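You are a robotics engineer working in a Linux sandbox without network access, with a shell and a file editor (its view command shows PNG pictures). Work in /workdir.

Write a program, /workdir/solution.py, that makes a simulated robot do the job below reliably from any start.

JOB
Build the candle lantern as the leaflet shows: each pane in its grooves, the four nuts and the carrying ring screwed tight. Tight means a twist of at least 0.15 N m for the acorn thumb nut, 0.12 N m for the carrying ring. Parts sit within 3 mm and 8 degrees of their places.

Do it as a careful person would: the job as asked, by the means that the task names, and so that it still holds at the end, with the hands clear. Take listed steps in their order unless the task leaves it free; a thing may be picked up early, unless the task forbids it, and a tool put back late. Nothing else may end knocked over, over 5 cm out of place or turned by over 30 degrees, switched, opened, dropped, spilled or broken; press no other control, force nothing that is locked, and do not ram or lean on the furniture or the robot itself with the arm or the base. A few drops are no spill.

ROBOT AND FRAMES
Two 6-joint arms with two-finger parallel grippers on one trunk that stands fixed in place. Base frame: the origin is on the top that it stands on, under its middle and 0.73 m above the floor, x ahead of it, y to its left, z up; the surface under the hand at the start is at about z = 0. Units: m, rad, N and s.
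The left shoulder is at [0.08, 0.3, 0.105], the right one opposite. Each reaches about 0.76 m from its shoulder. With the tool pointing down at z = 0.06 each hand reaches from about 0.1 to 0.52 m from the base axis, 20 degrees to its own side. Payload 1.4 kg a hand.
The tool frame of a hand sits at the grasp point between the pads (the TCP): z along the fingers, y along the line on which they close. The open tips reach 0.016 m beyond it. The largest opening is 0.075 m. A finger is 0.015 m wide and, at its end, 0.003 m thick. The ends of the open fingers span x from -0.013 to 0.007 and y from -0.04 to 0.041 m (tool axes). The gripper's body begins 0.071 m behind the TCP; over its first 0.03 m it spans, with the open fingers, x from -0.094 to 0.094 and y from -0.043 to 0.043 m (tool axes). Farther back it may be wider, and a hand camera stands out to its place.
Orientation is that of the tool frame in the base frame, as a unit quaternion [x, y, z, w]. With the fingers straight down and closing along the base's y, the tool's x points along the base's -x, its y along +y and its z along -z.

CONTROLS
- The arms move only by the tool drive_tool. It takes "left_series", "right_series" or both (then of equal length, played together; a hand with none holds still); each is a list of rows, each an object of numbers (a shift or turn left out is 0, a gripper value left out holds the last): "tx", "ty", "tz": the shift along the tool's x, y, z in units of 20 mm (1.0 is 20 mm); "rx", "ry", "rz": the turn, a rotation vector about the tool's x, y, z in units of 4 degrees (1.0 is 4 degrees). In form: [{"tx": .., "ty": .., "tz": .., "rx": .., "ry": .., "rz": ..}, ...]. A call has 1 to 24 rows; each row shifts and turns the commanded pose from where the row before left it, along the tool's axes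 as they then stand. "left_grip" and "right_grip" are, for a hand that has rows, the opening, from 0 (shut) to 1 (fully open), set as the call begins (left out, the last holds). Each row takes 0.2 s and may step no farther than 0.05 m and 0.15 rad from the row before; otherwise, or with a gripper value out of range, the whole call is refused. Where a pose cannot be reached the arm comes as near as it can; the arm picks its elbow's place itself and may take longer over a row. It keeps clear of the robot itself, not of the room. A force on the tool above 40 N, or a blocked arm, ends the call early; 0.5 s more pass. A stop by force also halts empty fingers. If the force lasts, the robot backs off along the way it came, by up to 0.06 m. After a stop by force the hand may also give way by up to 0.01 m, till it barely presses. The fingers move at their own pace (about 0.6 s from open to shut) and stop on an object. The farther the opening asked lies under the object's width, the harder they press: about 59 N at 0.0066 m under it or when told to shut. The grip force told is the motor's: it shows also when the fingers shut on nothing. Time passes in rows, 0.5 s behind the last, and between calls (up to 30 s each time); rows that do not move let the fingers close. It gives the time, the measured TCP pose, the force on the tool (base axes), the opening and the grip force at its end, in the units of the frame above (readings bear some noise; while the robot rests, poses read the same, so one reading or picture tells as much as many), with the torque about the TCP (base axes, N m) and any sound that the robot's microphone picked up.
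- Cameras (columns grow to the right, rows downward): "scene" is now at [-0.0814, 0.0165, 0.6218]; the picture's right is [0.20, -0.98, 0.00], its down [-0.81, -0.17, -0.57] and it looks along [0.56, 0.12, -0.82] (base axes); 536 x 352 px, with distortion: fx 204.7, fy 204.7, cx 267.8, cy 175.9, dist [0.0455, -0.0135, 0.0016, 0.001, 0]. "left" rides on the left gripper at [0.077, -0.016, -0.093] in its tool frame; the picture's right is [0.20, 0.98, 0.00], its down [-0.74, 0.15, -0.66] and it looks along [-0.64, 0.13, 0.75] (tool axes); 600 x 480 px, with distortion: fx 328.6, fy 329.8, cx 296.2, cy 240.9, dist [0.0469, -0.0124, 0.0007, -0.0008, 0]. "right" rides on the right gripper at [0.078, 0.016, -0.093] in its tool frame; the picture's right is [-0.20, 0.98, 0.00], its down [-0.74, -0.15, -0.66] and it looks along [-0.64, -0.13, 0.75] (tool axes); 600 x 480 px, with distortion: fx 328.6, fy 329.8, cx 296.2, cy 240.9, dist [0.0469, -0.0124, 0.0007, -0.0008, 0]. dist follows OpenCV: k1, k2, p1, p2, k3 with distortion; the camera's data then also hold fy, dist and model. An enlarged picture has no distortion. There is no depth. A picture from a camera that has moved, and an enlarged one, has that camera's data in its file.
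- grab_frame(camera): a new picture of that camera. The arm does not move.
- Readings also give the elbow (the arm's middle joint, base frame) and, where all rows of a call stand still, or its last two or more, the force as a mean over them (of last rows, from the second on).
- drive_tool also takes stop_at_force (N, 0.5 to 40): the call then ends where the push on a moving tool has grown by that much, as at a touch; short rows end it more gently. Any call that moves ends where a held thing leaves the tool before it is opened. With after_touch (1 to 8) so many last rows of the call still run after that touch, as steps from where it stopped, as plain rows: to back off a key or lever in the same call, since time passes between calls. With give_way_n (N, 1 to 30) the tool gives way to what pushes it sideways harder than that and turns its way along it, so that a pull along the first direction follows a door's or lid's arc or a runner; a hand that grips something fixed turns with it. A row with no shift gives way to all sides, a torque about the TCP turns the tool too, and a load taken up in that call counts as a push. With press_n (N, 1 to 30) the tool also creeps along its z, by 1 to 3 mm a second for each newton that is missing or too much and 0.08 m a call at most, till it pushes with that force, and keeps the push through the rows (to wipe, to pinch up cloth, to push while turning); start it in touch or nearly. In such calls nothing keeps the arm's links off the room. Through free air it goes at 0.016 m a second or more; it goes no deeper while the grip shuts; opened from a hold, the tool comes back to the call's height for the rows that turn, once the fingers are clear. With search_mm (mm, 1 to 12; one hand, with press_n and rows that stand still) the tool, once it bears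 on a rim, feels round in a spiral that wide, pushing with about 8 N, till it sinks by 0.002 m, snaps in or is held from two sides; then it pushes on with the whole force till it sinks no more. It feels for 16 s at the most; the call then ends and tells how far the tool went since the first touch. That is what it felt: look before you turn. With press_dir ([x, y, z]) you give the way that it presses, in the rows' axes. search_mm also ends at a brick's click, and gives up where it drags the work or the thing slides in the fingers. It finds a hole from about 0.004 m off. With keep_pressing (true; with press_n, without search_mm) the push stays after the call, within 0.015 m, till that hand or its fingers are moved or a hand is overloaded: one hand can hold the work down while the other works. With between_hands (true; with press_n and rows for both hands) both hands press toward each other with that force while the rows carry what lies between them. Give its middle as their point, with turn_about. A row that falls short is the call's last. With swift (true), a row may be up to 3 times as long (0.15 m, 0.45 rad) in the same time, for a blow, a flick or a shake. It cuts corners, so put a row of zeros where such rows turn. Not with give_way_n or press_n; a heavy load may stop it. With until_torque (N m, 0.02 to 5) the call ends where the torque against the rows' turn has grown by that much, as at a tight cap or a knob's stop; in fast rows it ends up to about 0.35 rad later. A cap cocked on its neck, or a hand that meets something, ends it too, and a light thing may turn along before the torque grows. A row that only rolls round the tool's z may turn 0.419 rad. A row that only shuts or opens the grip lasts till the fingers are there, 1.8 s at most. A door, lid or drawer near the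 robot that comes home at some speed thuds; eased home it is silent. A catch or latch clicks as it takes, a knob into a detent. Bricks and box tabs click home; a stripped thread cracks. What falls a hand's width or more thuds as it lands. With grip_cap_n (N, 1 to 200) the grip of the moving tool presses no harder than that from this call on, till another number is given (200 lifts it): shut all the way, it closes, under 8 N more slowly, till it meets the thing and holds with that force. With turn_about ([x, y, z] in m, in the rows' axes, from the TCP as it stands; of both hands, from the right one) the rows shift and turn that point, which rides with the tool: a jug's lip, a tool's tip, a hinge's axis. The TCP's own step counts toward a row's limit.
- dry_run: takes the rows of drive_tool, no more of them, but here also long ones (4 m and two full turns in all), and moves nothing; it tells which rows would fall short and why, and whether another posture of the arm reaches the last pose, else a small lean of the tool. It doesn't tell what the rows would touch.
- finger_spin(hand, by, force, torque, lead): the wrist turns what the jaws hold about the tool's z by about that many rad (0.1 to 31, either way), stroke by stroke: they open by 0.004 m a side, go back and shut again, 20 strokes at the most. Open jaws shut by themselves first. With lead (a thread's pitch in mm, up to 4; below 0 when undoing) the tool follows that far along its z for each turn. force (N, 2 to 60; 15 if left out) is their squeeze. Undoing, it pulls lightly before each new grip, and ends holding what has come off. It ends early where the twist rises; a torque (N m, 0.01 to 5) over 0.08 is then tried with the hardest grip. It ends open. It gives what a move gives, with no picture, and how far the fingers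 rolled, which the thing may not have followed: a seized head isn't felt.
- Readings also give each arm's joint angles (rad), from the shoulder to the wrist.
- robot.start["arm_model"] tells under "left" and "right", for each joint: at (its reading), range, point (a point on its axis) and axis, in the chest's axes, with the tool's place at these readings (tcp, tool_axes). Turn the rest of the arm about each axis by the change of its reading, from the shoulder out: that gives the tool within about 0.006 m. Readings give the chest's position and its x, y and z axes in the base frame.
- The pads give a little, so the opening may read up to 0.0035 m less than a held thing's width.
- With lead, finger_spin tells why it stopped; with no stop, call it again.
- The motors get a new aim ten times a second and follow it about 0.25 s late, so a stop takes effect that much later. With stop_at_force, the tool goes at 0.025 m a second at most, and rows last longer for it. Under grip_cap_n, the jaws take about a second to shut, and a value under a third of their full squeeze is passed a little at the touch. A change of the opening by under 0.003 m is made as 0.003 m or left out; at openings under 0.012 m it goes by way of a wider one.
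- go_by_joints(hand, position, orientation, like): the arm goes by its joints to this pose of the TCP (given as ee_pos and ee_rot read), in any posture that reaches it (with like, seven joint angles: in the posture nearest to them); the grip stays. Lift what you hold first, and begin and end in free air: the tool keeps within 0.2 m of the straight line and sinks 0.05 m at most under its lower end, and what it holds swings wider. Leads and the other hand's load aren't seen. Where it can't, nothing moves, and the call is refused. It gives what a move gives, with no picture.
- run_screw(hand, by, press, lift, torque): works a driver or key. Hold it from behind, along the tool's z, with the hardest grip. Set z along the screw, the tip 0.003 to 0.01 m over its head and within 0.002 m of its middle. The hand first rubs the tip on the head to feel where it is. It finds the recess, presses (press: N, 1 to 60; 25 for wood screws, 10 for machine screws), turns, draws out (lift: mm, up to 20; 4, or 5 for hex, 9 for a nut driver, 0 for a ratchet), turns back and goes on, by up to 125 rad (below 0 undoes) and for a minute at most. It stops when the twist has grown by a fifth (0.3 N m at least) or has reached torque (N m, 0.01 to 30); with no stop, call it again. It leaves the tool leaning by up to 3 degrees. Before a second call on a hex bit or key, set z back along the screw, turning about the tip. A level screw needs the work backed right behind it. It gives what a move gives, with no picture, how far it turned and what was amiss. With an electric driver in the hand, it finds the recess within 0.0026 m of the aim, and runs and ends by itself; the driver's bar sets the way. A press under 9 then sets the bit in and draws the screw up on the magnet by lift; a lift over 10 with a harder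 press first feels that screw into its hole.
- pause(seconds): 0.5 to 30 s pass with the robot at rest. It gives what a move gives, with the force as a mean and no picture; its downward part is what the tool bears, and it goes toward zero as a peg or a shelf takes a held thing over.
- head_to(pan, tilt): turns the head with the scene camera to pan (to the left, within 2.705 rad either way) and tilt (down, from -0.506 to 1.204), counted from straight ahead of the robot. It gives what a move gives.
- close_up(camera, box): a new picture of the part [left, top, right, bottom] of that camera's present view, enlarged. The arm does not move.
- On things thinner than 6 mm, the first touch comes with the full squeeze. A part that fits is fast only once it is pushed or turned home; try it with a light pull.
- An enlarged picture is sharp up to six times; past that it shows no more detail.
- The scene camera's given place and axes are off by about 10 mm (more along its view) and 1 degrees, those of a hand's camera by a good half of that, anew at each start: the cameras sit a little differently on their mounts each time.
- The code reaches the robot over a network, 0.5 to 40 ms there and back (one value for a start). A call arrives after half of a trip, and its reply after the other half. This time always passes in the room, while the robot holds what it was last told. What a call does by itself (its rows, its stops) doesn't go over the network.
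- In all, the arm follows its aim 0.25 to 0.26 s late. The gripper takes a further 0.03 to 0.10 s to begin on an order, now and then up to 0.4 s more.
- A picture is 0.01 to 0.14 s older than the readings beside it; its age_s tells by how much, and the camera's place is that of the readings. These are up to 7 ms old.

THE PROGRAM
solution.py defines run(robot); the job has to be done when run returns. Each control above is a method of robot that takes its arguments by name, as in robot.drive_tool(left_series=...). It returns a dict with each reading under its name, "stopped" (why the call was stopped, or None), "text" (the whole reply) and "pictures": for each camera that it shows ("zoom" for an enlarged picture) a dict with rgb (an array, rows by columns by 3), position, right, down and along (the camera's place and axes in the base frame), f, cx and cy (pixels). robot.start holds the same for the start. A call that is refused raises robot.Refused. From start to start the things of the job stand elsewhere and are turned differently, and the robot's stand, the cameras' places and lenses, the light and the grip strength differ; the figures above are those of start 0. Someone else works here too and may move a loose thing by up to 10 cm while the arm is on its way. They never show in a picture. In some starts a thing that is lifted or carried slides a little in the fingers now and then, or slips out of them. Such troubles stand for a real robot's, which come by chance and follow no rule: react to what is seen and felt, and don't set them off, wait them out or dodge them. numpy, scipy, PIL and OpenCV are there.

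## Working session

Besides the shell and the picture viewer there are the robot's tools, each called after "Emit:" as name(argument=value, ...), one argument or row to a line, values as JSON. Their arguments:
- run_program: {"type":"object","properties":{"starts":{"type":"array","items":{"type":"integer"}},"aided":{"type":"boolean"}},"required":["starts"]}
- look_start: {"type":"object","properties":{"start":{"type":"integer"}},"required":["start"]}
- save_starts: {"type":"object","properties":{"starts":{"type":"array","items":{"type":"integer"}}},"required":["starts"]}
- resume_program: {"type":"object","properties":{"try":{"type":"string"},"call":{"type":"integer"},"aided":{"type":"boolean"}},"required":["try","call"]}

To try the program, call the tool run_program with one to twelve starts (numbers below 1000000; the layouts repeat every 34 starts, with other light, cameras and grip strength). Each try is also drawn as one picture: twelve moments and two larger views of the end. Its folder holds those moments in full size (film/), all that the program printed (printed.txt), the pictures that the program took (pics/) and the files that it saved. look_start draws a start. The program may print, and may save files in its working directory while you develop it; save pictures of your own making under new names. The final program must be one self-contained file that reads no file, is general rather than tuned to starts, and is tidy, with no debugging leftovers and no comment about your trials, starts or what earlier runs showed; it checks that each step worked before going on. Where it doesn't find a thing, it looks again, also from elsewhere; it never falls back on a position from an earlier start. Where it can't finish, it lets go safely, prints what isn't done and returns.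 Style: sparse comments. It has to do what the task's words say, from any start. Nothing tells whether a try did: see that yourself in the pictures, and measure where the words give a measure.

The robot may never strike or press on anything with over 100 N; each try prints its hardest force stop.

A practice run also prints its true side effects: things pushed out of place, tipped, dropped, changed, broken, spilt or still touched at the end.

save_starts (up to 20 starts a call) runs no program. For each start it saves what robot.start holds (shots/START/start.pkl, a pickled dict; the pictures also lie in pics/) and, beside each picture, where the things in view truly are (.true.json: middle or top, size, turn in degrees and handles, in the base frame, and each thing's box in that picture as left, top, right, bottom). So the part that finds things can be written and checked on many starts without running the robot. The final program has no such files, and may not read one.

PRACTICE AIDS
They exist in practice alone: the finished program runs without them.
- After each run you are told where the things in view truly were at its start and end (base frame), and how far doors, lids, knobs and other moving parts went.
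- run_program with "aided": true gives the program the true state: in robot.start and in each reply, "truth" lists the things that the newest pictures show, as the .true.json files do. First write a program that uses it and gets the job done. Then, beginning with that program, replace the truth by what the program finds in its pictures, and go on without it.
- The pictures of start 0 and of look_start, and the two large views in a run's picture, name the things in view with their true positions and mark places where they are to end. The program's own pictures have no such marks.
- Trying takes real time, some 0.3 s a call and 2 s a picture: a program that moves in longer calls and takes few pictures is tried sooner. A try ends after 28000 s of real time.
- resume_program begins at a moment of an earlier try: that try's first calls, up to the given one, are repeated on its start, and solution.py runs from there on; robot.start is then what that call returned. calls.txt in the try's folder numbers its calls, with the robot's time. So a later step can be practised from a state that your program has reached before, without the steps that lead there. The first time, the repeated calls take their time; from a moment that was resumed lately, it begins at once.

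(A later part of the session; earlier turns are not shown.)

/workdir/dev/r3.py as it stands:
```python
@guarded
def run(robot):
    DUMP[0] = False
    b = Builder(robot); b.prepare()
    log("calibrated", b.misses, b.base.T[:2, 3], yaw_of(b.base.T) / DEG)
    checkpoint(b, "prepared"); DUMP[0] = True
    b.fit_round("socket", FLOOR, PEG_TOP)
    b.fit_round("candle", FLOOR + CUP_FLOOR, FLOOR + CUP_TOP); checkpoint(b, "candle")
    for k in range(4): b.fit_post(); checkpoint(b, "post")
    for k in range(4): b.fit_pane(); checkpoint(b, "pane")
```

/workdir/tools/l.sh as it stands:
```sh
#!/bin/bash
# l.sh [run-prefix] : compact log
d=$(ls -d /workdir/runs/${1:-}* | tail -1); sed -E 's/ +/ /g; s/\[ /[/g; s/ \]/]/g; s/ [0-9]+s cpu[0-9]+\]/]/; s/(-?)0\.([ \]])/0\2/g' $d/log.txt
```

```bash
cd /workdir; ls runs | tail -2; tools/l.sh 032 | cut -c1-170 | grep -v -E "at grip|gripped|locate" | head -150
```

```text
032_start1
032_start8
[27 c13] survey {'roof': 1, 'pane': 4, 'post': 4, 'socket': 1, 'candle': 1, 'ring': 1, 'nut': 4}
[68 c59] survey {'roof': 1, 'pane': 4, 'post': 4, 'socket': 1, 'candle': 1, 'ring': 1, 'nut': 4}
[69 c59] calibrated [1.36 3.97 1.93 4.21 1.92 2.19 1.26 1.67 1.78 1.2 2.21 1.51 2.42 1.31 1.48 1.08 0.33 2.07 1.56] [0.28 -0.08] 66.778
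[70 c59] plan socket 0.763 right [1.52, 1.52, 0.51, 0.73]
[80 c71] inspect socket [0.95, 0.85, 0.96, 0.96] 0.251 [0.16 0.13 -0.27 0.12 0.18 -0.1] [0.55 0.52 -0.19 -0.13 0.18 -0.14] [-0.28 -0.32 0. 0.06 -0.03 -0.07]
[81 c71] miss [-3.08 1.13 152.6 -0.41 1.2 0.59]
[83 c74] inspect socket [0.92, 0.86, 0.92, 0.91] 0.278 [-0.05 -0.07 0.3 -0.02 0.09 0.03] [-0.31 0.34 0.77 -0.03 0.02 0.06] [0.04 0.18 0.01 0. -0.01 -0.05]
[84 c74] miss [-2.14 -1.26 21.62 -0.29 0.83 0.27]
[87 c78] inspect socket [0.89, 0.86, 0.9, 0.9] 0.291 [0. -0.02 -0.04 0. 0.05 0.] [-0.72 -0.99 0.45 -0.04 0. 0.05] [0.14 0.22 0.02 -0.01 0.01 0.04]
[88 c78] miss [0.49 -1.74 14.4 -0.02 0.02 -0.3]
[90 c81] inspect socket [0.86, 0.86, 0.94, 0.9] 0.295 [-0. 0.04 -0. 0.02 0. -0.02] [-0.28 -0.05 -0.1 0.02 -0.04 -0.] [0.05 -0.15 0.01 0.02 0.01 0.16]
[91 c81] miss [0.09 0.05 14.8 -0.01 -0.06 -0.32]
[92 c82] lowered 6.0 [0.16 -1.54 9.33 -0.01 -0.28 -0.32] [-1.8 -0.8 11.] None
[93 c83] lowered 17.0 [-0.96 -1.09 16.21 -0.15 -0.05 -0.24] [1. 1.5 -1.4] None
[96 c87] inspect socket [0.89, 0.86, 0.95, 0.89] 0.297 [-0.03 -0. 0.08 0.02 -0.02 -0.01] [0.02 -0.06 -0.18 -0.09 -0. -0.08] [0.03 -0.15 0.02 0.01 0.01 -0.02]
[97 c87] miss [-0.5 -0.16 14.5 -0.23 0.02 -0.15]
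[98 c88] lowered 6.0 [0.84 -0.99 9.31 -0.14 -0.46 -0.11] [-1.3 1. 11.4] None
[99 c89] lowered 17.0 [0.65 -0.07 16.58 -0.12 -0.09 -0.12] [0.4 0.8 -2.5] None
[101 c92] inspect socket [0.88, 0.86, 0.94, 0.9] 0.292 [0.04 -0. -0.11 -0.01 0.05 0.01] [0.06 0.28 0.06 0.04 0.02 0.] [-0.02 -0.13 0.02 0.02 0.01 0.03]
[102 c92] miss [-0.23 -0.25 15.05 -0.15 -0.05 -0.17]
[103 c93] lowered 6.0 [0.07 -0.38 9.37 -0.16 -0.16 -0.17] [-0.6 1.2 10.5] None
[104 c94] lowered 17.0 [-0.48 -0.13 14.86 -0.14 0.06 -0.17] [0. 0.2 -4.2] None
[106 c97] inspect socket [0.89, 0.86, 0.95, 0.93] 0.293 [-0.03 -0.03 0.08 -0.04 -0.06 0.03] [0.69 0.76 -0.21 0.07 -0.06 -0.08] [-0.11 -0.15 0.01 0.02 -0.02 -0.14]
[107 c97] miss [-0.67 1.22 13.45 -0.07 0.07 -0.09]
[109 c100] inspect socket [0.87, 0.86, 0.93, 0.93] 0.296 [-0.02 0. 0.04 0.03 -0.01 -0.02] [0.05 0.17 -0.01 -0.05 0.02 0.04] [-0.03 0.08 0.01 -0.01 0. -0.04]
[110 c100] miss [-0.17 0.07 13.31 -0.13 0.09 -0.09]
[111 c101] lowered 6.0 [0.55 1.8 6.19 0.17 -0.29 0.01] [0.3 0.1 -0.6] None
[112 c102] lowered 2.0 [1.53 0.67 2.13 0.1 -0.28 -0.13] [-1.7 -0.5 -0.6] None
[113 c103] lowered 9.0 [0.3 0.42 7.33 -0.11 -0.02 -0.2] [0.5 0.9 -4.] None
[114 c104] lowered -3.0 [-0.23 -0.4 -1.35 -0.03 -0.05 -0.05] [0.4 2.9 5.3] None
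[115 c105] lowered -1.0 [-0.32 0.39 -1.06 -0.06 -0.05 0.06] [-1.4 -2.7 0.3] None
[116 c109] sits socket 0.86 [0.08 -0.41 -0.65 0.06 0.15 -0.09]
[117 c110] plan candle 1.061 right [1.52, 1.52, 1.06, 1.22]
[126 c120] inspect candle [0.83, 0.92, 0.97, 0.96] 0.184 [-1.02 0.15 0.56 -0.11 0.39 0.02] [-0.26 0.04 0.14 -0.18 0.31 0.04] [0.17 0.32 0. 0.01 0.05 0.09]
[127 c120] miss [-0.9 -1.23 132.72 0.16 0.97 0.03]
[129 c123] inspect candle [0.84, 0.9, 0.89, 0.94] 0.19 [0.34 -0.01 -0. 0.04 -0.38 -0.03] [-0.45 -0.84 0.28 0.08 -0.13 0.18] [-0.12 0.35 0.01 0.01 0.01 0.02]
[130 c123] miss [-1.21 -1.29 29.22 -0.19 0.17 0.02]
[134 c128] inspect candle [0.92, 0.9, 0.91, 0.94] 0.179 [0.06 -0.05 -0. -0.01 -0.11 0.01] [-0.06 0.37 -0.3 -0.06 0.01 -0.07] [-0.07 -0.07 0. 0. -0.01 -0.02]
[135 c128] miss [0.02 0.97 20.64 0.17 -0.3 0.27]
[136 c129] lowered 12.0 [-0.25 0. 10.97 0.11 -0.14 -0.24] [1.3 1. 0.9] None
[137 c130] lowered 7.5 [0.08 -0.08 7.18 0.11 -0.14 -0.24] [-1.2 0.4 0.9] None
[138 c131] lowered 3.0 [-0.33 0.65 2.08 0.12 -0.03 -0.12] [0.2 -0.4 0.3] None
[139 c132] lowered 9.0 [-0.1 0.27 7.47 0.11 -0.14 -0.24] [-2.4 -3.1 -3.6] None
[140 c133] lowered -3.0 [0.11 0.36 -0.93 0.18 -0.28 -0.22] [-0.8 -0.8 11.5] None
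[141 c134] lowered -1.0 [0.33 0.33 -0.53 0.18 -0.28 -0.22] [-4.2 -3.5 3.4] None
[142 c138] sits candle 0.903 [0.32 0.41 -0.24 -0.07 -0.01 -0.]
[144 c142] groove 0 0.688 1.0 4.689 0.04
[145 c142] groove 3 0.725 0.0 0.055 0.064
[146 c142] grooves [1. 0. 0. -1.]
[147 c142] plan post 0.0 left [1.01, 0.0, 1.09, 1.08]
[148 c142] passes 0.927
[165 c167] inspect post [0.87, 0.94, 0.75, 0.94] 0.733 [-0.63 -0.17 0.53 -0.09 -0.63 0.15] [2.11 -0.63 -0.27 -0.39 -0.4 -0.09] [0.14 -0.17 -0. -0.02 -0.01 0.04]
[166 c169] inspect post [0.91, 0.94, 0.91, 0.75, 0.94, 0.82] 0.231 [-1.42 -0.46 1.25 -0.71 -0.71 -0.35] [2.42 -0.1 -1.23 -0.16 -0.29 0.2] [0.29 -0.1 -0. -0.03 -0.01 0.07]
[167 c169] miss [-1.63 0.73 151.79 0.84 -0.49 0.1]
[170 c174] inspect post [0.9, 0.96, 0.88, 0.72, 0.95, 0.86] 0.219 [0.45 0.02 0.21 0.09 0.17 0.09] [0.05 -0.92 -0.7 0.2 -0.26 0.16] [0.06 0.15 -0.01 -0.03 0.01 0.05]
[171 c174] miss [-1.32 -1.11 144.02 -0.02 0.07 -0.55]
[174 c179] inspect post [0.91, 0.96, 0.83, 0.75, 0.95, 0.85] 0.219 [-0.19 -0. 0.18 -0.09 0.11 -0.06] [0.07 -0.32 -0.33 0.09 -0.07 -0.02] [0.01 -0.06 -0. -0.01 0.01 -0.01]
[175 c179] miss [-0.57 -0.67 144.19 -0.04 0.14 -0.18]
[176 c180] lowered 135.0 [0.63 -0.3 134.81 -0.16 0.05 -0.06] [2.1 -0.5 -0.2] None
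[177 c181] lowered 130.5 [0.12 -0.13 130.8 -0.17 0.12 0.11] [2.7 -0.7 -0.7] None
[178 c182] lowered 126.0 [-0.1 -0.71 125.97 -0.07 0.17 -0.1] [2.3 0.3 -0.8] None
[179 c183] lowered 9.0 [-0.43 -2.6 8.88 -0.53 -0.1 -0.15] [0.6 -1.3 -1.1] None
[180 c184] lowered -3.0 [1.13 -2.59 3.25 -0.67 -0.87 -0.29] [-3.5 -7.5 14.5] None
[181 c185] lowered -1.0 [4.63 0.22 3.67 -0.17 -1.4 -0.12] [-5.4 -2. 6.8] None
[182 c190] sits post 0.95 [0.74 -0.36 4.34 -0.45 0.04 0.14]
[190 c200] lowered 9.0 [-1.57 -1.41 7.44 -0.02 0.53 -0.02] [-1.6 0.1 -5.6] None
[191 c201] lowered -3.0 [0.07 -1.13 -0.98 -0.05 -0.19 -0.] [0.4 -0.4 4.6] None
[192 c202] lowered -1.0 [2.57 1.45 -0.29 0.29 -0.42 0.37] [-2.6 4.7 -5.3] None
[193 c206] sits post 0.945 [0.42 0.33 -0.37 -0.11 -0.15 -0.25]
[195 c208] groove 0 0.711 1.0 2.099 0.055
[196 c208] groove 1 0.703 -0.0 1.387 0.039
[197 c208] grooves [1. 1. 0. 0.]
[198 c208] plan post 0.0 left [1.0, 0.0, 1.09, 0.9]
[199 c208] passes 0.729
 !! 219 drive_tool stopped in row 6 (left hand): the held thing left the tool; the commanded pose is now the measured one []
```

```bash
cd /workdir && wc -l src/*.py dev/log.py dev/r3.py && ls runs | tail -12
```

```text
  144 src/10_geom.py
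  227 src/20_shapes.py
  283 src/30_vision.py
   38 src/35_kin.py
  271 src/40_arm.py
  165 src/50_detect.py
  227 src/60_bench.py
  246 src/70_handle.py
  138 src/75_fit.py
   60 src/80_job.py
   70 dev/log.py
   10 dev/r3.py
 1879 total
022_start10
023_start10
024_start10
025_start10
026_start10
027_start10
028_start10
029_start10
030_start10
031_start10
032_start1
032_start8
```

```bash
cd /workdir && cat src/10_geom.py src/20_shapes.py
```

```text
"""Builds the candle lantern: socket, candle, posts, panes, roof, nuts, ring.

Every part has a shape model whose outline is fitted to the pictures. The arms
are calibrated against the lantern base, and each part is lined up by sight
before it is lowered into its place.
"""
import functools
import itertools
import os

os.environ.setdefault("OMP_NUM_THREADS", "1")
os.environ.setdefault("OPENBLAS_NUM_THREADS", "1")

import cv2
import numpy as np
from scipy.spatial import ConvexHull
from scipy.spatial.distance import cdist
from scipy.spatial.transform import Rotation

cv2.setNumThreads(1)
PI = np.pi
DEG = PI / 180
MM = 0.001
X, Y, Z = 0, 1, 2


class Trouble(Exception):
    """A step did not work out."""


# ---------------------------------------------------------------- geometry

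def turn(axis, angle):
    angle = np.asarray(angle, float)
    T = np.zeros(angle.shape + (4, 4))
    i, j = (axis + 1) % 3, (axis + 2) % 3
    T[..., axis, axis] = T[..., 3, 3] = 1
    T[..., i, i] = T[..., j, j] = np.cos(angle)
    T[..., j, i] = np.sin(angle)
    T[..., i, j] = -T[..., j, i]
    return T


def shift(x=0.0, y=0.0, z=0.0):
    v = np.stack(np.broadcast_arrays(x, y, z), -1)
    T = np.tile(np.eye(4), v.shape[:-1] + (1, 1))
    T[..., :3, 3] = v
    return T


def inv(T):
    out = np.zeros_like(T)
    out[..., :3, :3] = np.swapaxes(T[..., :3, :3], -1, -2)
    out[..., :3, 3:] = -out[..., :3, :3] @ T[..., :3, 3:]
    out[..., 3, 3] = 1
    return out


def apply(T, points):
    return np.asarray(points) @ np.swapaxes(T[..., :3, :3], -1, -2) + (T[..., None, :3, 3] if T.ndim > 2 else T[:3, 3])


def from_twist(x):
    x = np.asarray(x, float)
    T = shift(x[..., 0], x[..., 1], x[..., 2])
    T[..., :3, :3] = Rotation.from_rotvec(x[..., 3:].reshape(-1, 3)).as_matrix().reshape(x.shape[:-1] + (3, 3))
    return T


def to_twist(T):
    turns = Rotation.from_matrix(T[..., :3, :3].reshape(-1, 3, 3)).as_rotvec()
    return np.concatenate([T[..., :3, 3], turns.reshape(T.shape[:-2] + (3,))], -1)


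def between(A, B, t):
    """Poses on the straight way from A to B."""
    return A @ from_twist(np.multiply.outer(t, to_twist(inv(A) @ B)))


def flat(x, y, yaw=0.0, z=0.0):
    return shift(x, y, z) @ turn(Z, yaw)


def yaw_of(T):
    return np.arctan2(T[..., 1, 0], T[..., 0, 0])


def lean_of(T):
    return np.arccos(np.clip(T[..., 2, 2], -1, 1))


def wrap(angle, period=2 * PI):
    return (angle + period / 2) % period - period / 2


def norm(v):
    return np.sqrt(np.sum(np.square(v), -1))


def unit(v):
    return v / (norm(v)[..., None] + 1e-12)


def ramp(value, low, high):
    return np.clip((value - low) / (high - low), 0, 1)


def grid(*axes):
    return [a.ravel() for a in np.meshgrid(*axes, indexing="ij")]


def degrees(first, last, step):
    return np.arange(first, last + step / 2, step) * DEG


def spread(x, y, z, rx, ry, rz):
    """Standard deviations of a pose, given in mm and degrees."""
    return np.array([x * MM, y * MM, z * MM, rx * DEG, ry * DEG, rz * DEG])


def tool(heading, tilt):
    """Fingers tilted from straight down toward the heading, closing level."""
    return turn(Z, heading) @ turn(Y, PI - np.asarray(tilt))


class Frame:
    def __init__(self, name, T=None, parent=None, shape=None):
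        self.name, self.parent, self.shape = name, parent, shape
        self.T = np.eye(4) if T is None else T

    @property
    def pose(self):
        return self.T if self.parent is None else self.parent.pose @ self.T

    def put(self, pose):
        self.T = pose if self.parent is None else inv(self.parent.pose) @ pose

    def attach(self, parent):
        pose = self.pose
        self.parent = parent
        self.put(pose)

    def under(self, frame):
        return self is frame or (self.parent is not None and self.parent.under(frame))
# ------------------------------------------------------------------ shapes

NOTHING, DARK, BRASS, COPPER, STEEL, SILVER, WAX, AMBER, WOOD, PAPER = range(10)
MAX_PLANES = 14
FAR = 0.025

ROD_AT, ROD_TOP, FLOOR, RIM = 0.052, 0.157, 0.018, 0.022
POST_HALF, POST_LENGTH = 0.01, 0.125
PANE_HALF, PANE_HEIGHT = 0.0465, 0.123
ROOF_PLATE, ROOF_CAP, STUD_TOP = 0.003, 0.061, 0.073
CUP_FLOOR, CUP_TOP, PEG_TOP = 0.02, 0.036, 0.028
HOOP_AT, HOOP_RADIUS, HOOP_HALF = 0.036, 0.021, 0.0045
SLOTS = [shift(0, y, 0.006) for y in (-0.063, -0.021, 0.021, 0.063)]
CORNERS = turn(Z, degrees(0, 270, 90)) @ shift(-ROD_AT, -ROD_AT)
SIDES = turn(Z, degrees(0, 270, 90)) @ shift(0, -ROD_AT)


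class Shape:
    """Convex solids, the edges that can form their outline, and surface points."""

    def __init__(self, spacing=0.004):
        self.spacing = spacing
        self.edges = np.zeros((0, 13))
        self.cones = []
        self.planes = np.zeros((0, MAX_PLANES, 4))
        self.stuff = np.zeros(0, int)
        self.hulls = []
        self.cloud = np.zeros((0, 3))

    def solid(self, corners, stuff, outline=True, cloud=True):
        corners = np.asarray(corners, float)
        hull = ConvexHull(corners)
        planes = hull.equations[np.unique(hull.equations.round(5) + 0.0, axis=0, return_index=True)[1]]
        self.planes = np.r_[self.planes, [planes[np.arange(MAX_PLANES) % len(planes)]]]
        self.stuff = np.r_[self.stuff, stuff]
        self.hulls.append(corners)
        for i, j in zip(*np.nonzero(hull.neighbors > np.arange(len(hull.simplices))[:, None])):
            n1, n2 = hull.equations[i, :3], hull.equations[hull.neighbors[i, j], :3]
            if outline and n1 @ n2 < 0.999:
                self.line(*corners[np.delete(hull.simplices[i], j)], n1, n2, stuff)
        for a, b, c in corners[hull.simplices] if cloud else ():
            a, b, c = min(((a, b, c), (b, c, a), (c, a, b)), key=lambda p: -norm(p[1] - p[2]))
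            s, t = grid(*(np.linspace(0, 1, int(norm(p - a) / 0.011) + 2) for p in (b, c)))
            self.cloud = np.r_[self.cloud, (a + np.outer(s, b - a) + np.outer(t, c - a))[s + t < 1.001]]
        self.cloud = np.unique(self.cloud.round(4), axis=0)
        return self

    def box(self, xs, ys, zs, stuff, **options):
        return self.solid(list(itertools.product(xs, ys, zs)), stuff, **options)

    def line(self, a, b, n1, n2, stuff):
        count = max(2, int(norm(b - a) / self.spacing))
        t = (np.arange(count) + 0.5) / count
        rest = np.tile(np.r_[unit(b - a), n1, n2, stuff], (count, 1))
        self.edges = np.r_[self.edges, np.c_[a + np.outer(t, b - a), rest]]

    def lathe(self, profile, stuff, T=np.eye(4), outline=True, hollow=False):
        """A turned body; the profile is (radius, height) in mm, with the material on its left."""
        p = np.array(profile, float) * MM
        step = np.diff(p, axis=0)
        normal = unit(np.c_[step[:, 1], -step[:, 0]])

        def circle(r, z, count):
            a = 2 * PI * np.arange(count) / count
            return np.c_[r * np.cos(a), r * np.sin(a), np.full(count, z)]

        for (r0, z0), (r1, z1), n in zip(p, p[1:], normal):
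            if z1 > z0 and not hollow:
                self.solid(apply(T, np.r_[circle(r0, z0, 12), circle(r1, z1, 12)]), stuff, False, False)
            if z1 > z0 and outline:
                self.cones.append((T, r0, z0, r1, z1, n, stuff))
            for t in np.linspace(0, 1, int(np.hypot(r1 - r0, z1 - z0) / 0.008) + 2)[1:]:
                r = r0 + t * (r1 - r0)
                self.cloud = np.r_[self.cloud, apply(T, circle(r, z0 + t * (z1 - z0), int(r * 700) + 3))]
        for (r, z), n1, n2 in zip(p[1:], normal, normal[1:]):
            if outline and n1[0] * n2[1] - n1[1] * n2[0] > 0:
                count = max(12, int(2 * PI * r / self.spacing))
                parts = [np.cross([0, 0, 1], circle(1, 0, count)), circle(*n1, count), circle(*n2, count)]
                rows = [apply(T, circle(r, z, count))] + [v @ T[:3, :3].T for v in parts] + [np.full(count, stuff)]
                self.edges = np.r_[self.edges, np.column_stack(rows)]
        return self

    def outline(self, eye):
        """Rows of point, tangent, outward direction and material, as seen from the eye."""
        e = self.edges
        facing = [np.sum((eye - e[:, :3]) * e[:, k:k + 3], 1) > 0 for k in (6, 9)]
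        e = e[facing[0] != facing[1]]
        rows = [np.c_[e[:, :6], e[:, 6:9] + e[:, 9:12], e[:, 12]]]
        for T, r0, z0, r1, z1, n, stuff in self.cones:
            x, y, z = T[:3, :3].T @ (eye - T[:3, 3])
            cosine = (n[0] * r0 + n[1] * (z0 - z)) / (n[0] * np.hypot(x, y) + 1e-9)
            count = int(np.hypot(r1 - r0, z1 - z0) / self.spacing + 0.6)
            if abs(cosine) < 1 and count:
                t = np.tile((np.arange(count) + 0.5) / count, 2)
                a = np.arctan2(y, x) + np.repeat([-1, 1], count) * np.arccos(cosine)
                r, c, s, one = r0 + t * (r1 - r0), np.cos(a), np.sin(a), np.ones(2 * count)
                along = unit(np.c_[(r1 - r0) * c, (r1 - r0) * s, (z1 - z0) * one])
                out = np.c_[n[0] * c, n[0] * s, n[1] * one]
                point = apply(T, np.c_[r * c, r * s, z0 + t * (z1 - z0)])
                rows.append(np.c_[point, along @ T[:3, :3].T, out @ T[:3, :3].T, stuff * one])
        return np.vstack(rows)

    def corners(self):
        points = np.vstack(self.hulls)
        return points[ConvexHull(points).vertices]

    def core(self):
        """The middle of the largest solid of the main material."""
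        main = [hull for hull, stuff in zip(self.hulls, self.stuff) if stuff == self.stuff[0]]
        return max(main, key=lambda hull: ConvexHull(hull).volume).mean(0)

    def field(self):
        low, high = self.corners.min(0) - FAR - 0.003, self.corners.max(0) + FAR + 0.003
        cell = (np.prod(high - low) / 4e5) ** (1 / 3)
        x, y, z = np.meshgrid(*(np.arange(a, b + cell, cell, np.float32) for a, b in zip(low, high)),
                              indexing="ij", sparse=True)
        values = FAR
        for planes in self.planes.astype(np.float32):
            heights = (a * x + b * y + (c * z + d) for a, b, c, d in np.unique(planes, axis=0))
            values = np.minimum(values, functools.reduce(np.maximum, heights))
        return low, cell, values.astype(np.float16)

    def distance(self, points):
        low, cell, values = self.field
        index = np.clip(np.rint((points - low) / cell).astype(np.int32), 0, np.array(values.shape, np.int32) - 1)
        return values[index[..., 0], index[..., 1], index[..., 2]].astype(float)

    def nearest(self, poses, points):
        """For each pose of the shape, its distance from the points, up to FAR."""
        centre = (self.corners.min(0) + self.corners.max(0)) / 2
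        radius = norm(self.corners - centre).max() + FAR
        out = np.full(len(poses), FAR)
        for first in range(0, len(poses), 150):
            T = poses[first:first + 150]
            centres = T[:, :3, :3] @ centre + T[:, :3, 3]
            near = points[np.all((points > centres.min(0) - radius) & (points < centres.max(0) + radius), 1)]
            i, j = np.nonzero(cdist(centres, near, "sqeuclidean") < radius ** 2)
            if len(i):
                local = np.einsum("kji,kj->ki", T[i, :3, :3], near[j] - T[i, :3, 3])
                starts = np.flatnonzero(np.diff(i, prepend=-1))
                out[first + i[starts]] = np.minimum.reduceat(self.distance(local), starts)
        return out


def base_shape():
    s = Shape(0.005).box((-0.0658, 0.0658), (-0.0658, 0.0658), (0.01, RIM), DARK)
    s.lathe([(4, 18), (4, 26), (2.8, 28), (0, 28)], DARK, outline=False)
    for T in CORNERS:
        s.spacing = 0.008
        s.lathe([(2.75, 18), (2.75, 144)], STEEL, T)
        s.spacing = 0.002
        s.lathe([(2.95, 144), (2.95, 155.8), (1.75, 157), (0, 157)], SILVER, T)
    return s


def roof_shape():
    s = Shape().box((-0.066, 0.066), (-0.066, 0.066), (0, ROOF_PLATE), COPPER)
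    s.lathe([(49, 3), (17.2, 36), (17.2, 58), (20, 58), (20, 61), (0, 61)], COPPER)
    s.spacing = 0.002
    return s.lathe([(2.8, 61), (2.8, 72), (1.8, 73), (0, 73)], SILVER)


def ring_shape():
    s = Shape(0.002).lathe([(0, 0), (13, 0), (13, 12), (7, 18), (0, 18)], DARK)
    hoop = shift(z=HOOP_AT) @ turn(X, PI / 2)
    s.lathe([(18, -4.5), (21, -4.5), (21, 4.5), (15.5, 4.5), (15.5, -4.5), (18, -4.5)], DARK, hoop, hollow=True)
    for k in range(8):
        corners = [(r * np.cos(a), r * np.sin(a), z) for r in (0.016, 0.021) for a in (k * PI / 4, (k + 1) * PI / 4)
                   for z in (-HOOP_HALF, HOOP_HALF)]
        s.solid(apply(hoop, corners), DARK, False, False)
    return s


def finger_shape(side):
    """The pad lies at y = 0. Each level gives z, the x of the two edges and the thickness."""
    levels = np.array([(16, 4.8, -5.8, 2.3), (14, 5.7, -7.8, 2.6), (6, 5.9, -15.3, 3.9), (-12, 6.1, -28.6, 6.8),
                       (-24, 6.3, -36.6, 11.4), (-55, 6.3, -90, 28), (-71, 6.3, -95, 28)]) * MM
    s = Shape(0.0015)
    for pair in zip(levels, levels[1:]):
        s.solid([(x, side * (y + 0.00033), z) for z, *xs, thick in pair for x in xs for y in (0, thick)], DARK)
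    z, lengthwise = s.edges[:, 2], abs(s.edges[:, 5]) > 0.3
    s.edges = s.edges[(lengthwise | (z > 0.0159)) & (z > -0.023)]
    return s


def plain(*boxes):
    s = Shape()
    for box in boxes:
        s.box(*(np.array(box).reshape(3, 2) * MM), DARK, outline=False)
    return s


def strut(s, a, b, half):
    corners = [np.add(end, d) for end in (a, b) for d in itertools.product((-half, half), repeat=3)]
    return s.solid(corners, DARK, outline=False)


def hand_shape(side):
    s = plain((-94, 7, -43, 43, -90, -71), (-94, -70, -20, 20, -110, -90))
    s.lathe([(30, -196), (30, -90)], DARK, shift(-0.044), outline=False)
    camera = 0.083, -0.017 * side, -0.104
    return strut(strut(s, camera, camera, 0.016), (-0.02, 0, -0.118), (0.07, -0.015 * side, -0.108), 0.005)


FINGERS = {side: finger_shape(side) for side in (1, -1)}
HANDS = {side: hand_shape(side) for side in (1, -1)}
ARM_LINKS = {1: plain((-32, 32, -38, 38, -32, 298)),
             2: plain((-90, -30, -36, 36, -20, 277), (-60, 34, -48, 48, -34, 34)),
             3: plain((-35, 35, -40, 40, -35, 40), (-90, 40, -35, 35, 40, 108))}
PEDESTAL = plain((-45, 50, -48, 48, -105, 35), (-38, 38, -112, 112, -105, -100))
MAST = strut(Shape(), (-0.012, 0, 0.01), (-0.13, 0, 0.62), 0.04)
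SHAPES = {
    "base": base_shape(),
    "socket": Shape(0.002).lathe([(0, 0), (13, 0), (13, 17), (27, 17), (27, 20), (21, 20), (21, 36), (0, 36)], BRASS),
    "candle": Shape(0.003).lathe([(0, 0), (15.6, 0), (17.4, 2), (17.4, 62), (15.6, 64), (0, 64)], WAX)
    .lathe([(1, 64), (1, 72)], DARK, outline=False),
    "post": Shape(0.003).box((-POST_HALF, POST_HALF), (-POST_HALF, POST_HALF), (0, POST_LENGTH), DARK),
    "pane": Shape().box((-PANE_HALF, PANE_HALF), (-0.0015, 0.0015), (0, PANE_HEIGHT), AMBER),
    "rack": Shape(0.006).box((-0.06, 0.06), (-0.085, 0.085), (0, 0.03), WOOD),
    "roof": roof_shape(),
    "nut": Shape(0.0012).lathe([(0, 0), (9.05, 0), (9.05, 5), (11.05, 7), (11.05, 19.3), (6.1, 26), (2.5, 28.7),
                                (0, 29)], BRASS),
    "ring": ring_shape(),
}
```

```bash
cd /workdir && cat src/30_vision.py
```

```text
# ------------------------------------------------------------------ vision

# Which way brightness and warmth change when leaving a material for the background.
CONTRAST = np.zeros((10, 3))
CONTRAST[DARK] = 1, 0, 0
CONTRAST[[BRASS, COPPER, AMBER]] = 0, -1, 0
CONTRAST[[STEEL, SILVER]] = 0, 1, 0


class View:
    """A picture and the frame of the camera that took it."""

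    def __init__(self, picture, frame):
        self.frame, self.rgb = frame, picture["rgb"]
        self.size = np.array(self.rgb.shape[1::-1])
        self.f = np.array([picture["f"], picture.get("fy", picture["f"])])
        self.centre = np.array([picture["cx"], picture["cy"]])
        self.dist = np.array(picture.get("dist", np.zeros(5)), float)
        self.told = shift(*picture["position"])
        axes = np.column_stack([picture[k] for k in ("right", "down", "along")])
        self.told[:3, :3] = Rotation.from_matrix(axes).as_matrix()

    def tones(self):
        r, g, b = np.moveaxis(cv2.GaussianBlur(self.rgb.astype(np.float32) ** 2, (0, 0), 0.7), 2, 0)
        return np.dstack([(r + g + b) / 3, r - b, (r + b) / 2 - g])

    def bright(self):
        return np.percentile(self.tones[::8, ::8, 0], 80)

    def pixel(self, local):
        p = local[..., :2] / np.maximum(local[..., 2:], 1e-3)
        k1, k2, p1, p2, _ = self.dist
        x, y = p[..., 0], p[..., 1]
        r2 = np.minimum(x * x + y * y, 3)
        scale = 1 + k1 * r2 + k2 * r2 * r2
        return np.stack([x * scale + 2 * p1 * x * y + p2 * (r2 + 2 * x * x),
                         y * scale + 2 * p2 * x * y + p1 * (r2 + 2 * y * y)], -1) * self.f + self.centre

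    def project(self, points):
        return self.pixel(apply(inv(self.frame.pose), points))

    def inside(self, uv, border=3):
        return np.all((uv > border) & (uv < self.size - 1 - border), -1)

    def on_level(self, uv, z):
        """Where the rays through these pixels meet the height z."""
        matrix = np.array([[self.f[0], 0, self.centre[0]], [0, self.f[1], self.centre[1]], [0, 0, 1]])
        p = cv2.undistortPoints(np.asarray(uv, float).reshape(-1, 1, 2), matrix, self.dist)[:, 0]
        T = self.frame.pose
        ray = np.c_[p, np.ones(len(p))] @ T[:3, :3].T
        return T[:3, 3] + ray * ((z - T[2, 3]) / np.minimum(ray[:, 2], -1e-3))[:, None]

    def sample(self, uv, image=None):
        image = self.tones if image is None else image
        rows = uv.reshape(-1, uv.shape[-2], 2).astype(np.float32)
        parts = [cv2.remap(image, rows[k:k + 30000], None, cv2.INTER_LINEAR, borderMode=cv2.BORDER_REPLICATE)
                 for k in range(0, len(rows), 30000)]
        return np.concatenate(parts).reshape(uv.shape[:-1] + image.shape[2:])


class Solids:
    """The convex solids of some frames, for casting rays."""

    def __init__(self, frames, wider=(), clear=AMBER):
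        planes, stuff = [np.zeros((0, MAX_PLANES, 4))], [np.zeros(0, int)]
        for f in frames:
            planes.append(f.shape.planes @ inv(f.pose) - [0, 0, 0, 0.0015 * (f in wider)])
            stuff.append(f.shape.stuff)
        self.planes, self.stuff = np.concatenate(planes).astype(np.float32), np.concatenate(stuff)
        self.planes, self.stuff = self.planes[self.stuff != clear], self.stuff[self.stuff != clear]

    def cast(self, eye, points):
        """Distance to the first solid on each ray through the points, and its material."""
        if not len(self.planes) or not len(points):
            return np.full(len(points), np.inf), np.zeros(len(points), int)
        planes = self.planes.transpose(1, 0, 2)
        height = (planes[..., :3] @ eye.astype(np.float32) + planes[..., 3])[..., None]
        slope = planes[..., :3] @ unit(points - eye).T.astype(np.float32)
        slope[slope == 0] = 1e-9
        t = -height / slope
        enter, leave = np.where(slope < 0, t, -1).max(0), np.where(slope > 0, t, 9).min(0)
        enter = np.where((enter < leave) & (enter > 0.02), enter, np.inf)
        first = enter.min(0)
        return first, np.where(np.isfinite(first), self.stuff[enter.argmin(0)], NOTHING)


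def visible_outline(body, eye, solids, margin=0.0012):
    """The body's outline rows that nothing hides, the contrast that each should show, and which may be too faint."""
    T = body.pose
    rows = body.shape.outline(apply(inv(T), eye))
    points = apply(T, rows[:, :3])
    across = unit(np.cross(rows[:, 3:6] @ T[:3, :3].T, points - eye))
    across *= np.sign(np.sum(across * (rows[:, 6:9] @ T[:3, :3].T), 1))[:, None]
    depth, stuff = norm(points - eye), rows[:, 9].astype(int)
    inner, front = solids.cast(eye, points - 0.3 * margin * across)
    outer, behind = solids.cast(eye, points + margin * across)
    free = ((inner > depth - 0.001) | ((front == stuff) & (inner > depth - 0.03))) & (outer > depth - 0.001)
    contrast = np.where((behind == DARK)[:, None], [-1, 0, 0], CONTRAST[stuff])
    contrast[(behind >= DARK) & ((stuff != DARK) == (behind != DARK))] = 0
    faint = (behind == DARK) & (stuff == DARK) & (outer > depth + 0.015)
    keep = free & ((behind != stuff) | faint)
    return rows[keep], contrast[keep], faint[keep]


class Trace:
    """The outline of one body in one view, and where the picture shows it."""

    def __init__(self, view, body, solids):
        self.view, self.body = view, body
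        self.rows, self.contrast, self.faint = visible_outline(body, view.frame.pose[:3, 3], solids)
        self.project()
        keep = view.inside(self.uv, 4) & (self.depth > 0.03)
        self.rows, self.contrast, self.faint = self.rows[keep], self.contrast[keep], self.faint[keep]
        self.project()

    def project(self):
        view, T = self.view, self.body.pose
        self.points = apply(T, self.rows[:, :3])
        camera = view.frame.pose
        local = apply(inv(camera), self.points)
        R = camera[:3, :3].T @ T[:3, :3]
        self.uv, self.depth = view.pixel(local), local[:, 2]
        self.along = unit(view.pixel(local + 1e-4 * self.rows[:, 3:6] @ R.T) - self.uv)
        self.across = self.along[:, ::-1] * [-1, 1]
        outward = view.pixel(local + 1e-4 * self.rows[:, 6:9] @ R.T) - self.uv
        self.across *= np.where(np.sum(self.across * outward, 1) < 0, -1, 1)[:, None]
        n = self.across * view.f / np.maximum(local[:, 2:], 1e-3)
        self.slope = np.c_[n, -np.sum(n * local[:, :2], 1) / np.maximum(self.depth, 1e-3)] @ camera[:3, :3].T
        self.sigma = np.hypot(0.4, 0.12 * MM * norm(self.slope))

    def jacobian(self, frames):
        """Pixels across the outline for each twist of each frame."""
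        blocks = []
        for f in frames:
            T = f.pose
            a = self.slope @ T[:3, :3] * (self.body.under(f) - self.view.frame.under(f))
            blocks.append(np.c_[a, np.cross(apply(inv(T), self.points), a)])
        return np.hstack(blocks)

    def strength(self, offsets, one_edge=False):
        """Edge strength from 0 to 1 at these evenly spaced offsets across the outline."""
        step = offsets[..., 1:2] - offsets[..., :1]
        reach = np.maximum(0.9, step)[..., None] * self.across[:, None]
        uv = self.uv[:, None] + offsets[..., None] * self.across[:, None]
        side = (1 + self.sigma)[:, None, None] * self.along[:, None]
        outer, inner = (sum(self.view.sample(uv + k * side + r) for k in (-1, 0, 1)) / 3 for r in (reach, -reach))
        change, mean = outer - inner, (outer + inner) / 2
        if one_edge:
            mean = mean.mean(1, keepdims=True)
        level = mean[..., :1] + 900
        change[..., 1:] = 70 / level * (change[..., 1:] - change[..., :1] * mean[..., 1:] / level)
        change[..., :1] *= 8 / level ** 0.75
        size = norm(change) * np.where(np.sum(change * self.contrast[:, None], 2) < 0, 0.2, 1)
        return size ** 2 / (size ** 2 + 14 ** 2), size

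    def likeness(self, offsets):
        """Edge strength, with less credit where a dark part would look pale."""
        within = self.view.sample(self.uv[:, None] + (offsets[:, None] - 3) * self.across[:, None])[..., 0]
        pale = ramp(within / self.view.bright, 0.35, 0.7) * (self.rows[:, 9:] == DARK)
        return (1 - 0.4 * pale) * self.strength(np.tile(offsets, (len(self.uv), 1)))[0]

    def match(self, middle, width):
        """Finds the nearest strong edge within width sigmas of the middle."""
        t = np.linspace(-1, 1, 2 * int(2.5 * width) + 3)
        offsets = np.reshape(middle, (-1, 1)) + (width + 1) * self.sigma[:, None] * t
        sure, size = self.strength(offsets, one_edge=True)
        peak = (size[:, 1:-1] >= size[:, :-2]) & (size[:, 1:-1] > size[:, 2:])
        k = np.argmax(peak * size[:, 1:-1] * np.exp(-1.2 * t[1:-1] ** 2), 1)
        i = np.arange(len(k))
        a, b, c = (size[i, k + j] for j in range(3))
        fine = np.clip(0.5 * (a - c) / np.minimum(a - 2 * b + c, -1e-6), -0.5, 0.5)
        offset = offsets[i, k + 1] + fine * (offsets[:, 1] - offsets[:, 0])
        self.found = self.uv + offset[:, None] * self.across
        self.sure = sure[i, k + 1] * peak[i, k]

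    def miss(self):
        return np.sum((self.found - self.uv) * self.across, 1) / self.sigma

    def weight(self, width):
        share = min(1, 30 / max(1, self.sure.sum()))
        return share * self.sure / (1 + (self.miss() / width) ** 2) ** 2

    def agreement(self):
        return (self.sure > 0.3) & (abs(self.miss()) < 2.5)


def rough_offsets(traces, frames, sigmas):
    """Searches the uncertain poses for the one whose outline lies best on the picture's edges."""
    J = np.vstack([t.jacobian(frames) for t in traces]) * sigmas
    U, S, _ = np.linalg.svd(J, full_matrices=False)
    modes = (U * S)[:, :6]
    reach = min(3 * np.percentile(norm(modes), 80) + 3, 150)
    offsets = np.linspace(-reach, reach, int(min(2 * reach, 100)) + 1)
    step = offsets[1] - offsets[0]
    table = np.vstack([t.likeness(offsets) for t in traces]).astype(np.float32)
    table -= 0.7 * cv2.blur(table, (15, 1))
    rng = np.random.default_rng(0)
    leverage = np.cumsum(np.sum(U[:, :6] ** 2 * np.minimum(1, abs(modes).max(0)), 1))
    use = np.searchsorted(leverage, (np.arange(160) + 0.5) / 160 * leverage[-1])
    best, scale = np.zeros((1, modes.shape[1])), 1.1
    for count, keep in ((900, 10), (60, 6), (70, 4), (70, 2), (90, 1)):
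        x = (best[:, None] + scale * rng.normal(size=(len(best), count, modes.shape[1]))).reshape(-1, modes.shape[1])
        x = np.r_[best, x]
        blur = max(0.6, 0.2 * scale * np.median(norm(modes)) / step)
        smooth = np.pad(cv2.GaussianBlur(table[use], (0, 1), blur), ((0, 0), (1, 1)))
        index = np.clip(np.rint((x @ modes[use].T + reach) / step) + 1, 0, len(offsets) + 1).astype(int)
        score = smooth[np.arange(len(use)), index].mean(1)
        score -= 0.012 * abs(score.max()) * np.sum(x * x, 1)
        best, scale = x[np.argsort(-score)[:keep]], scale * 0.42
    return np.split(modes @ best[0], np.cumsum([len(t.uv) for t in traces])[:-1])


class Fit:
    """Moves the free frames so that the bodies' outlines match the views.

    groups: lists of bodies that are searched for together; free: {frame: standard deviations}.
    """

    def __init__(self, views, groups, free, others=(), search=True):
        self.frames = list(free)
        self.sigmas = np.concatenate([free[f] for f in self.frames])
        self.before = [f.T for f in self.frames]
        bodies = [b for g in groups for b in g]
        blockers = [f for f in others if f not in bodies]
        self.x = np.zeros(len(self.sigmas))
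        self.covariance = np.diag(self.sigmas ** 2)
        for round_, width in enumerate((4, 4, 3, 2.5, 2.5)):
            if round_ in (0, 2):
                solids = Solids(bodies + blockers, blockers)
                self.traces = [t for t in (Trace(v, b, solids) for v in views for b in bodies) if len(t.uv) > 3]
            middles = {}
            if search and round_ == 0:
                for view, group in itertools.product(views, groups):
                    some = [t for t in self.traces if t.view is view and t.body in group]
                    if sum(len(t.uv) for t in some) > 12:
                        middles.update(zip(some, rough_offsets(some, self.frames, self.sigmas)))
            for t in self.traces:
                t.match(middles.get(t, 0), width)
            for tolerance in (30, 8, 3) if middles else (width, 2):
                self.solve(tolerance)

    def solve(self, tolerance):
        A, b = np.eye(len(self.x)), -self.x
        for t in self.traces:
            J = t.jacobian(self.frames) * self.sigmas / t.sigma[:, None]
            weighted = J.T * t.weight(tolerance)
            A, b = A + weighted @ J, b + weighted @ t.miss()
        self.x = self.x + np.linalg.solve(A, b)
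        self.covariance = np.linalg.inv(A) * np.outer(self.sigmas, self.sigmas)
        for f, T, twist in zip(self.frames, self.before, (self.x * self.sigmas).reshape(-1, 6)):
            f.T = T @ from_twist(twist)
        for t in self.traces:
            t.project()

    def undo(self, *frames):
        for f, T in zip(self.frames, self.before):
            if f in frames or not frames:
                f.T = T

    def quality(self, *bodies, view=None):
        """The share of the expected outline that the pictures show."""
        some = [t for t in self.traces if t.body in bodies and view in (None, t.view)]
        return sum(t.agreement().sum() for t in some) / (sum((t.agreement() | ~t.faint).sum() for t in some) + 4)

    def doubt(self, body, other, point):
        """The level direction in which a point of the body is least certain relative to the other, and by how much."""
        blocks = []
        for f in self.frames:
            a = f.pose[:2, :3] * (body.under(f) - other.under(f))
            blocks.append(np.c_[a, np.cross(apply(inv(f.pose), point), a)])
        values, vectors = np.linalg.eigh(np.hstack(blocks) @ self.covariance @ np.hstack(blocks).T)
        return np.sqrt(values[1]), np.r_[vectors[:, 1], 0]

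    def information(self, view, *bodies):
        """What the view tells about the pose of its camera relative to the bodies."""
        A = np.zeros((6, 6))
        for t in self.traces:
            if t.view is view and t.body in bodies:
                J = t.jacobian([view.frame]) / t.sigma[:, None]
                A += J.T * t.weight(2) @ J
        return A
```

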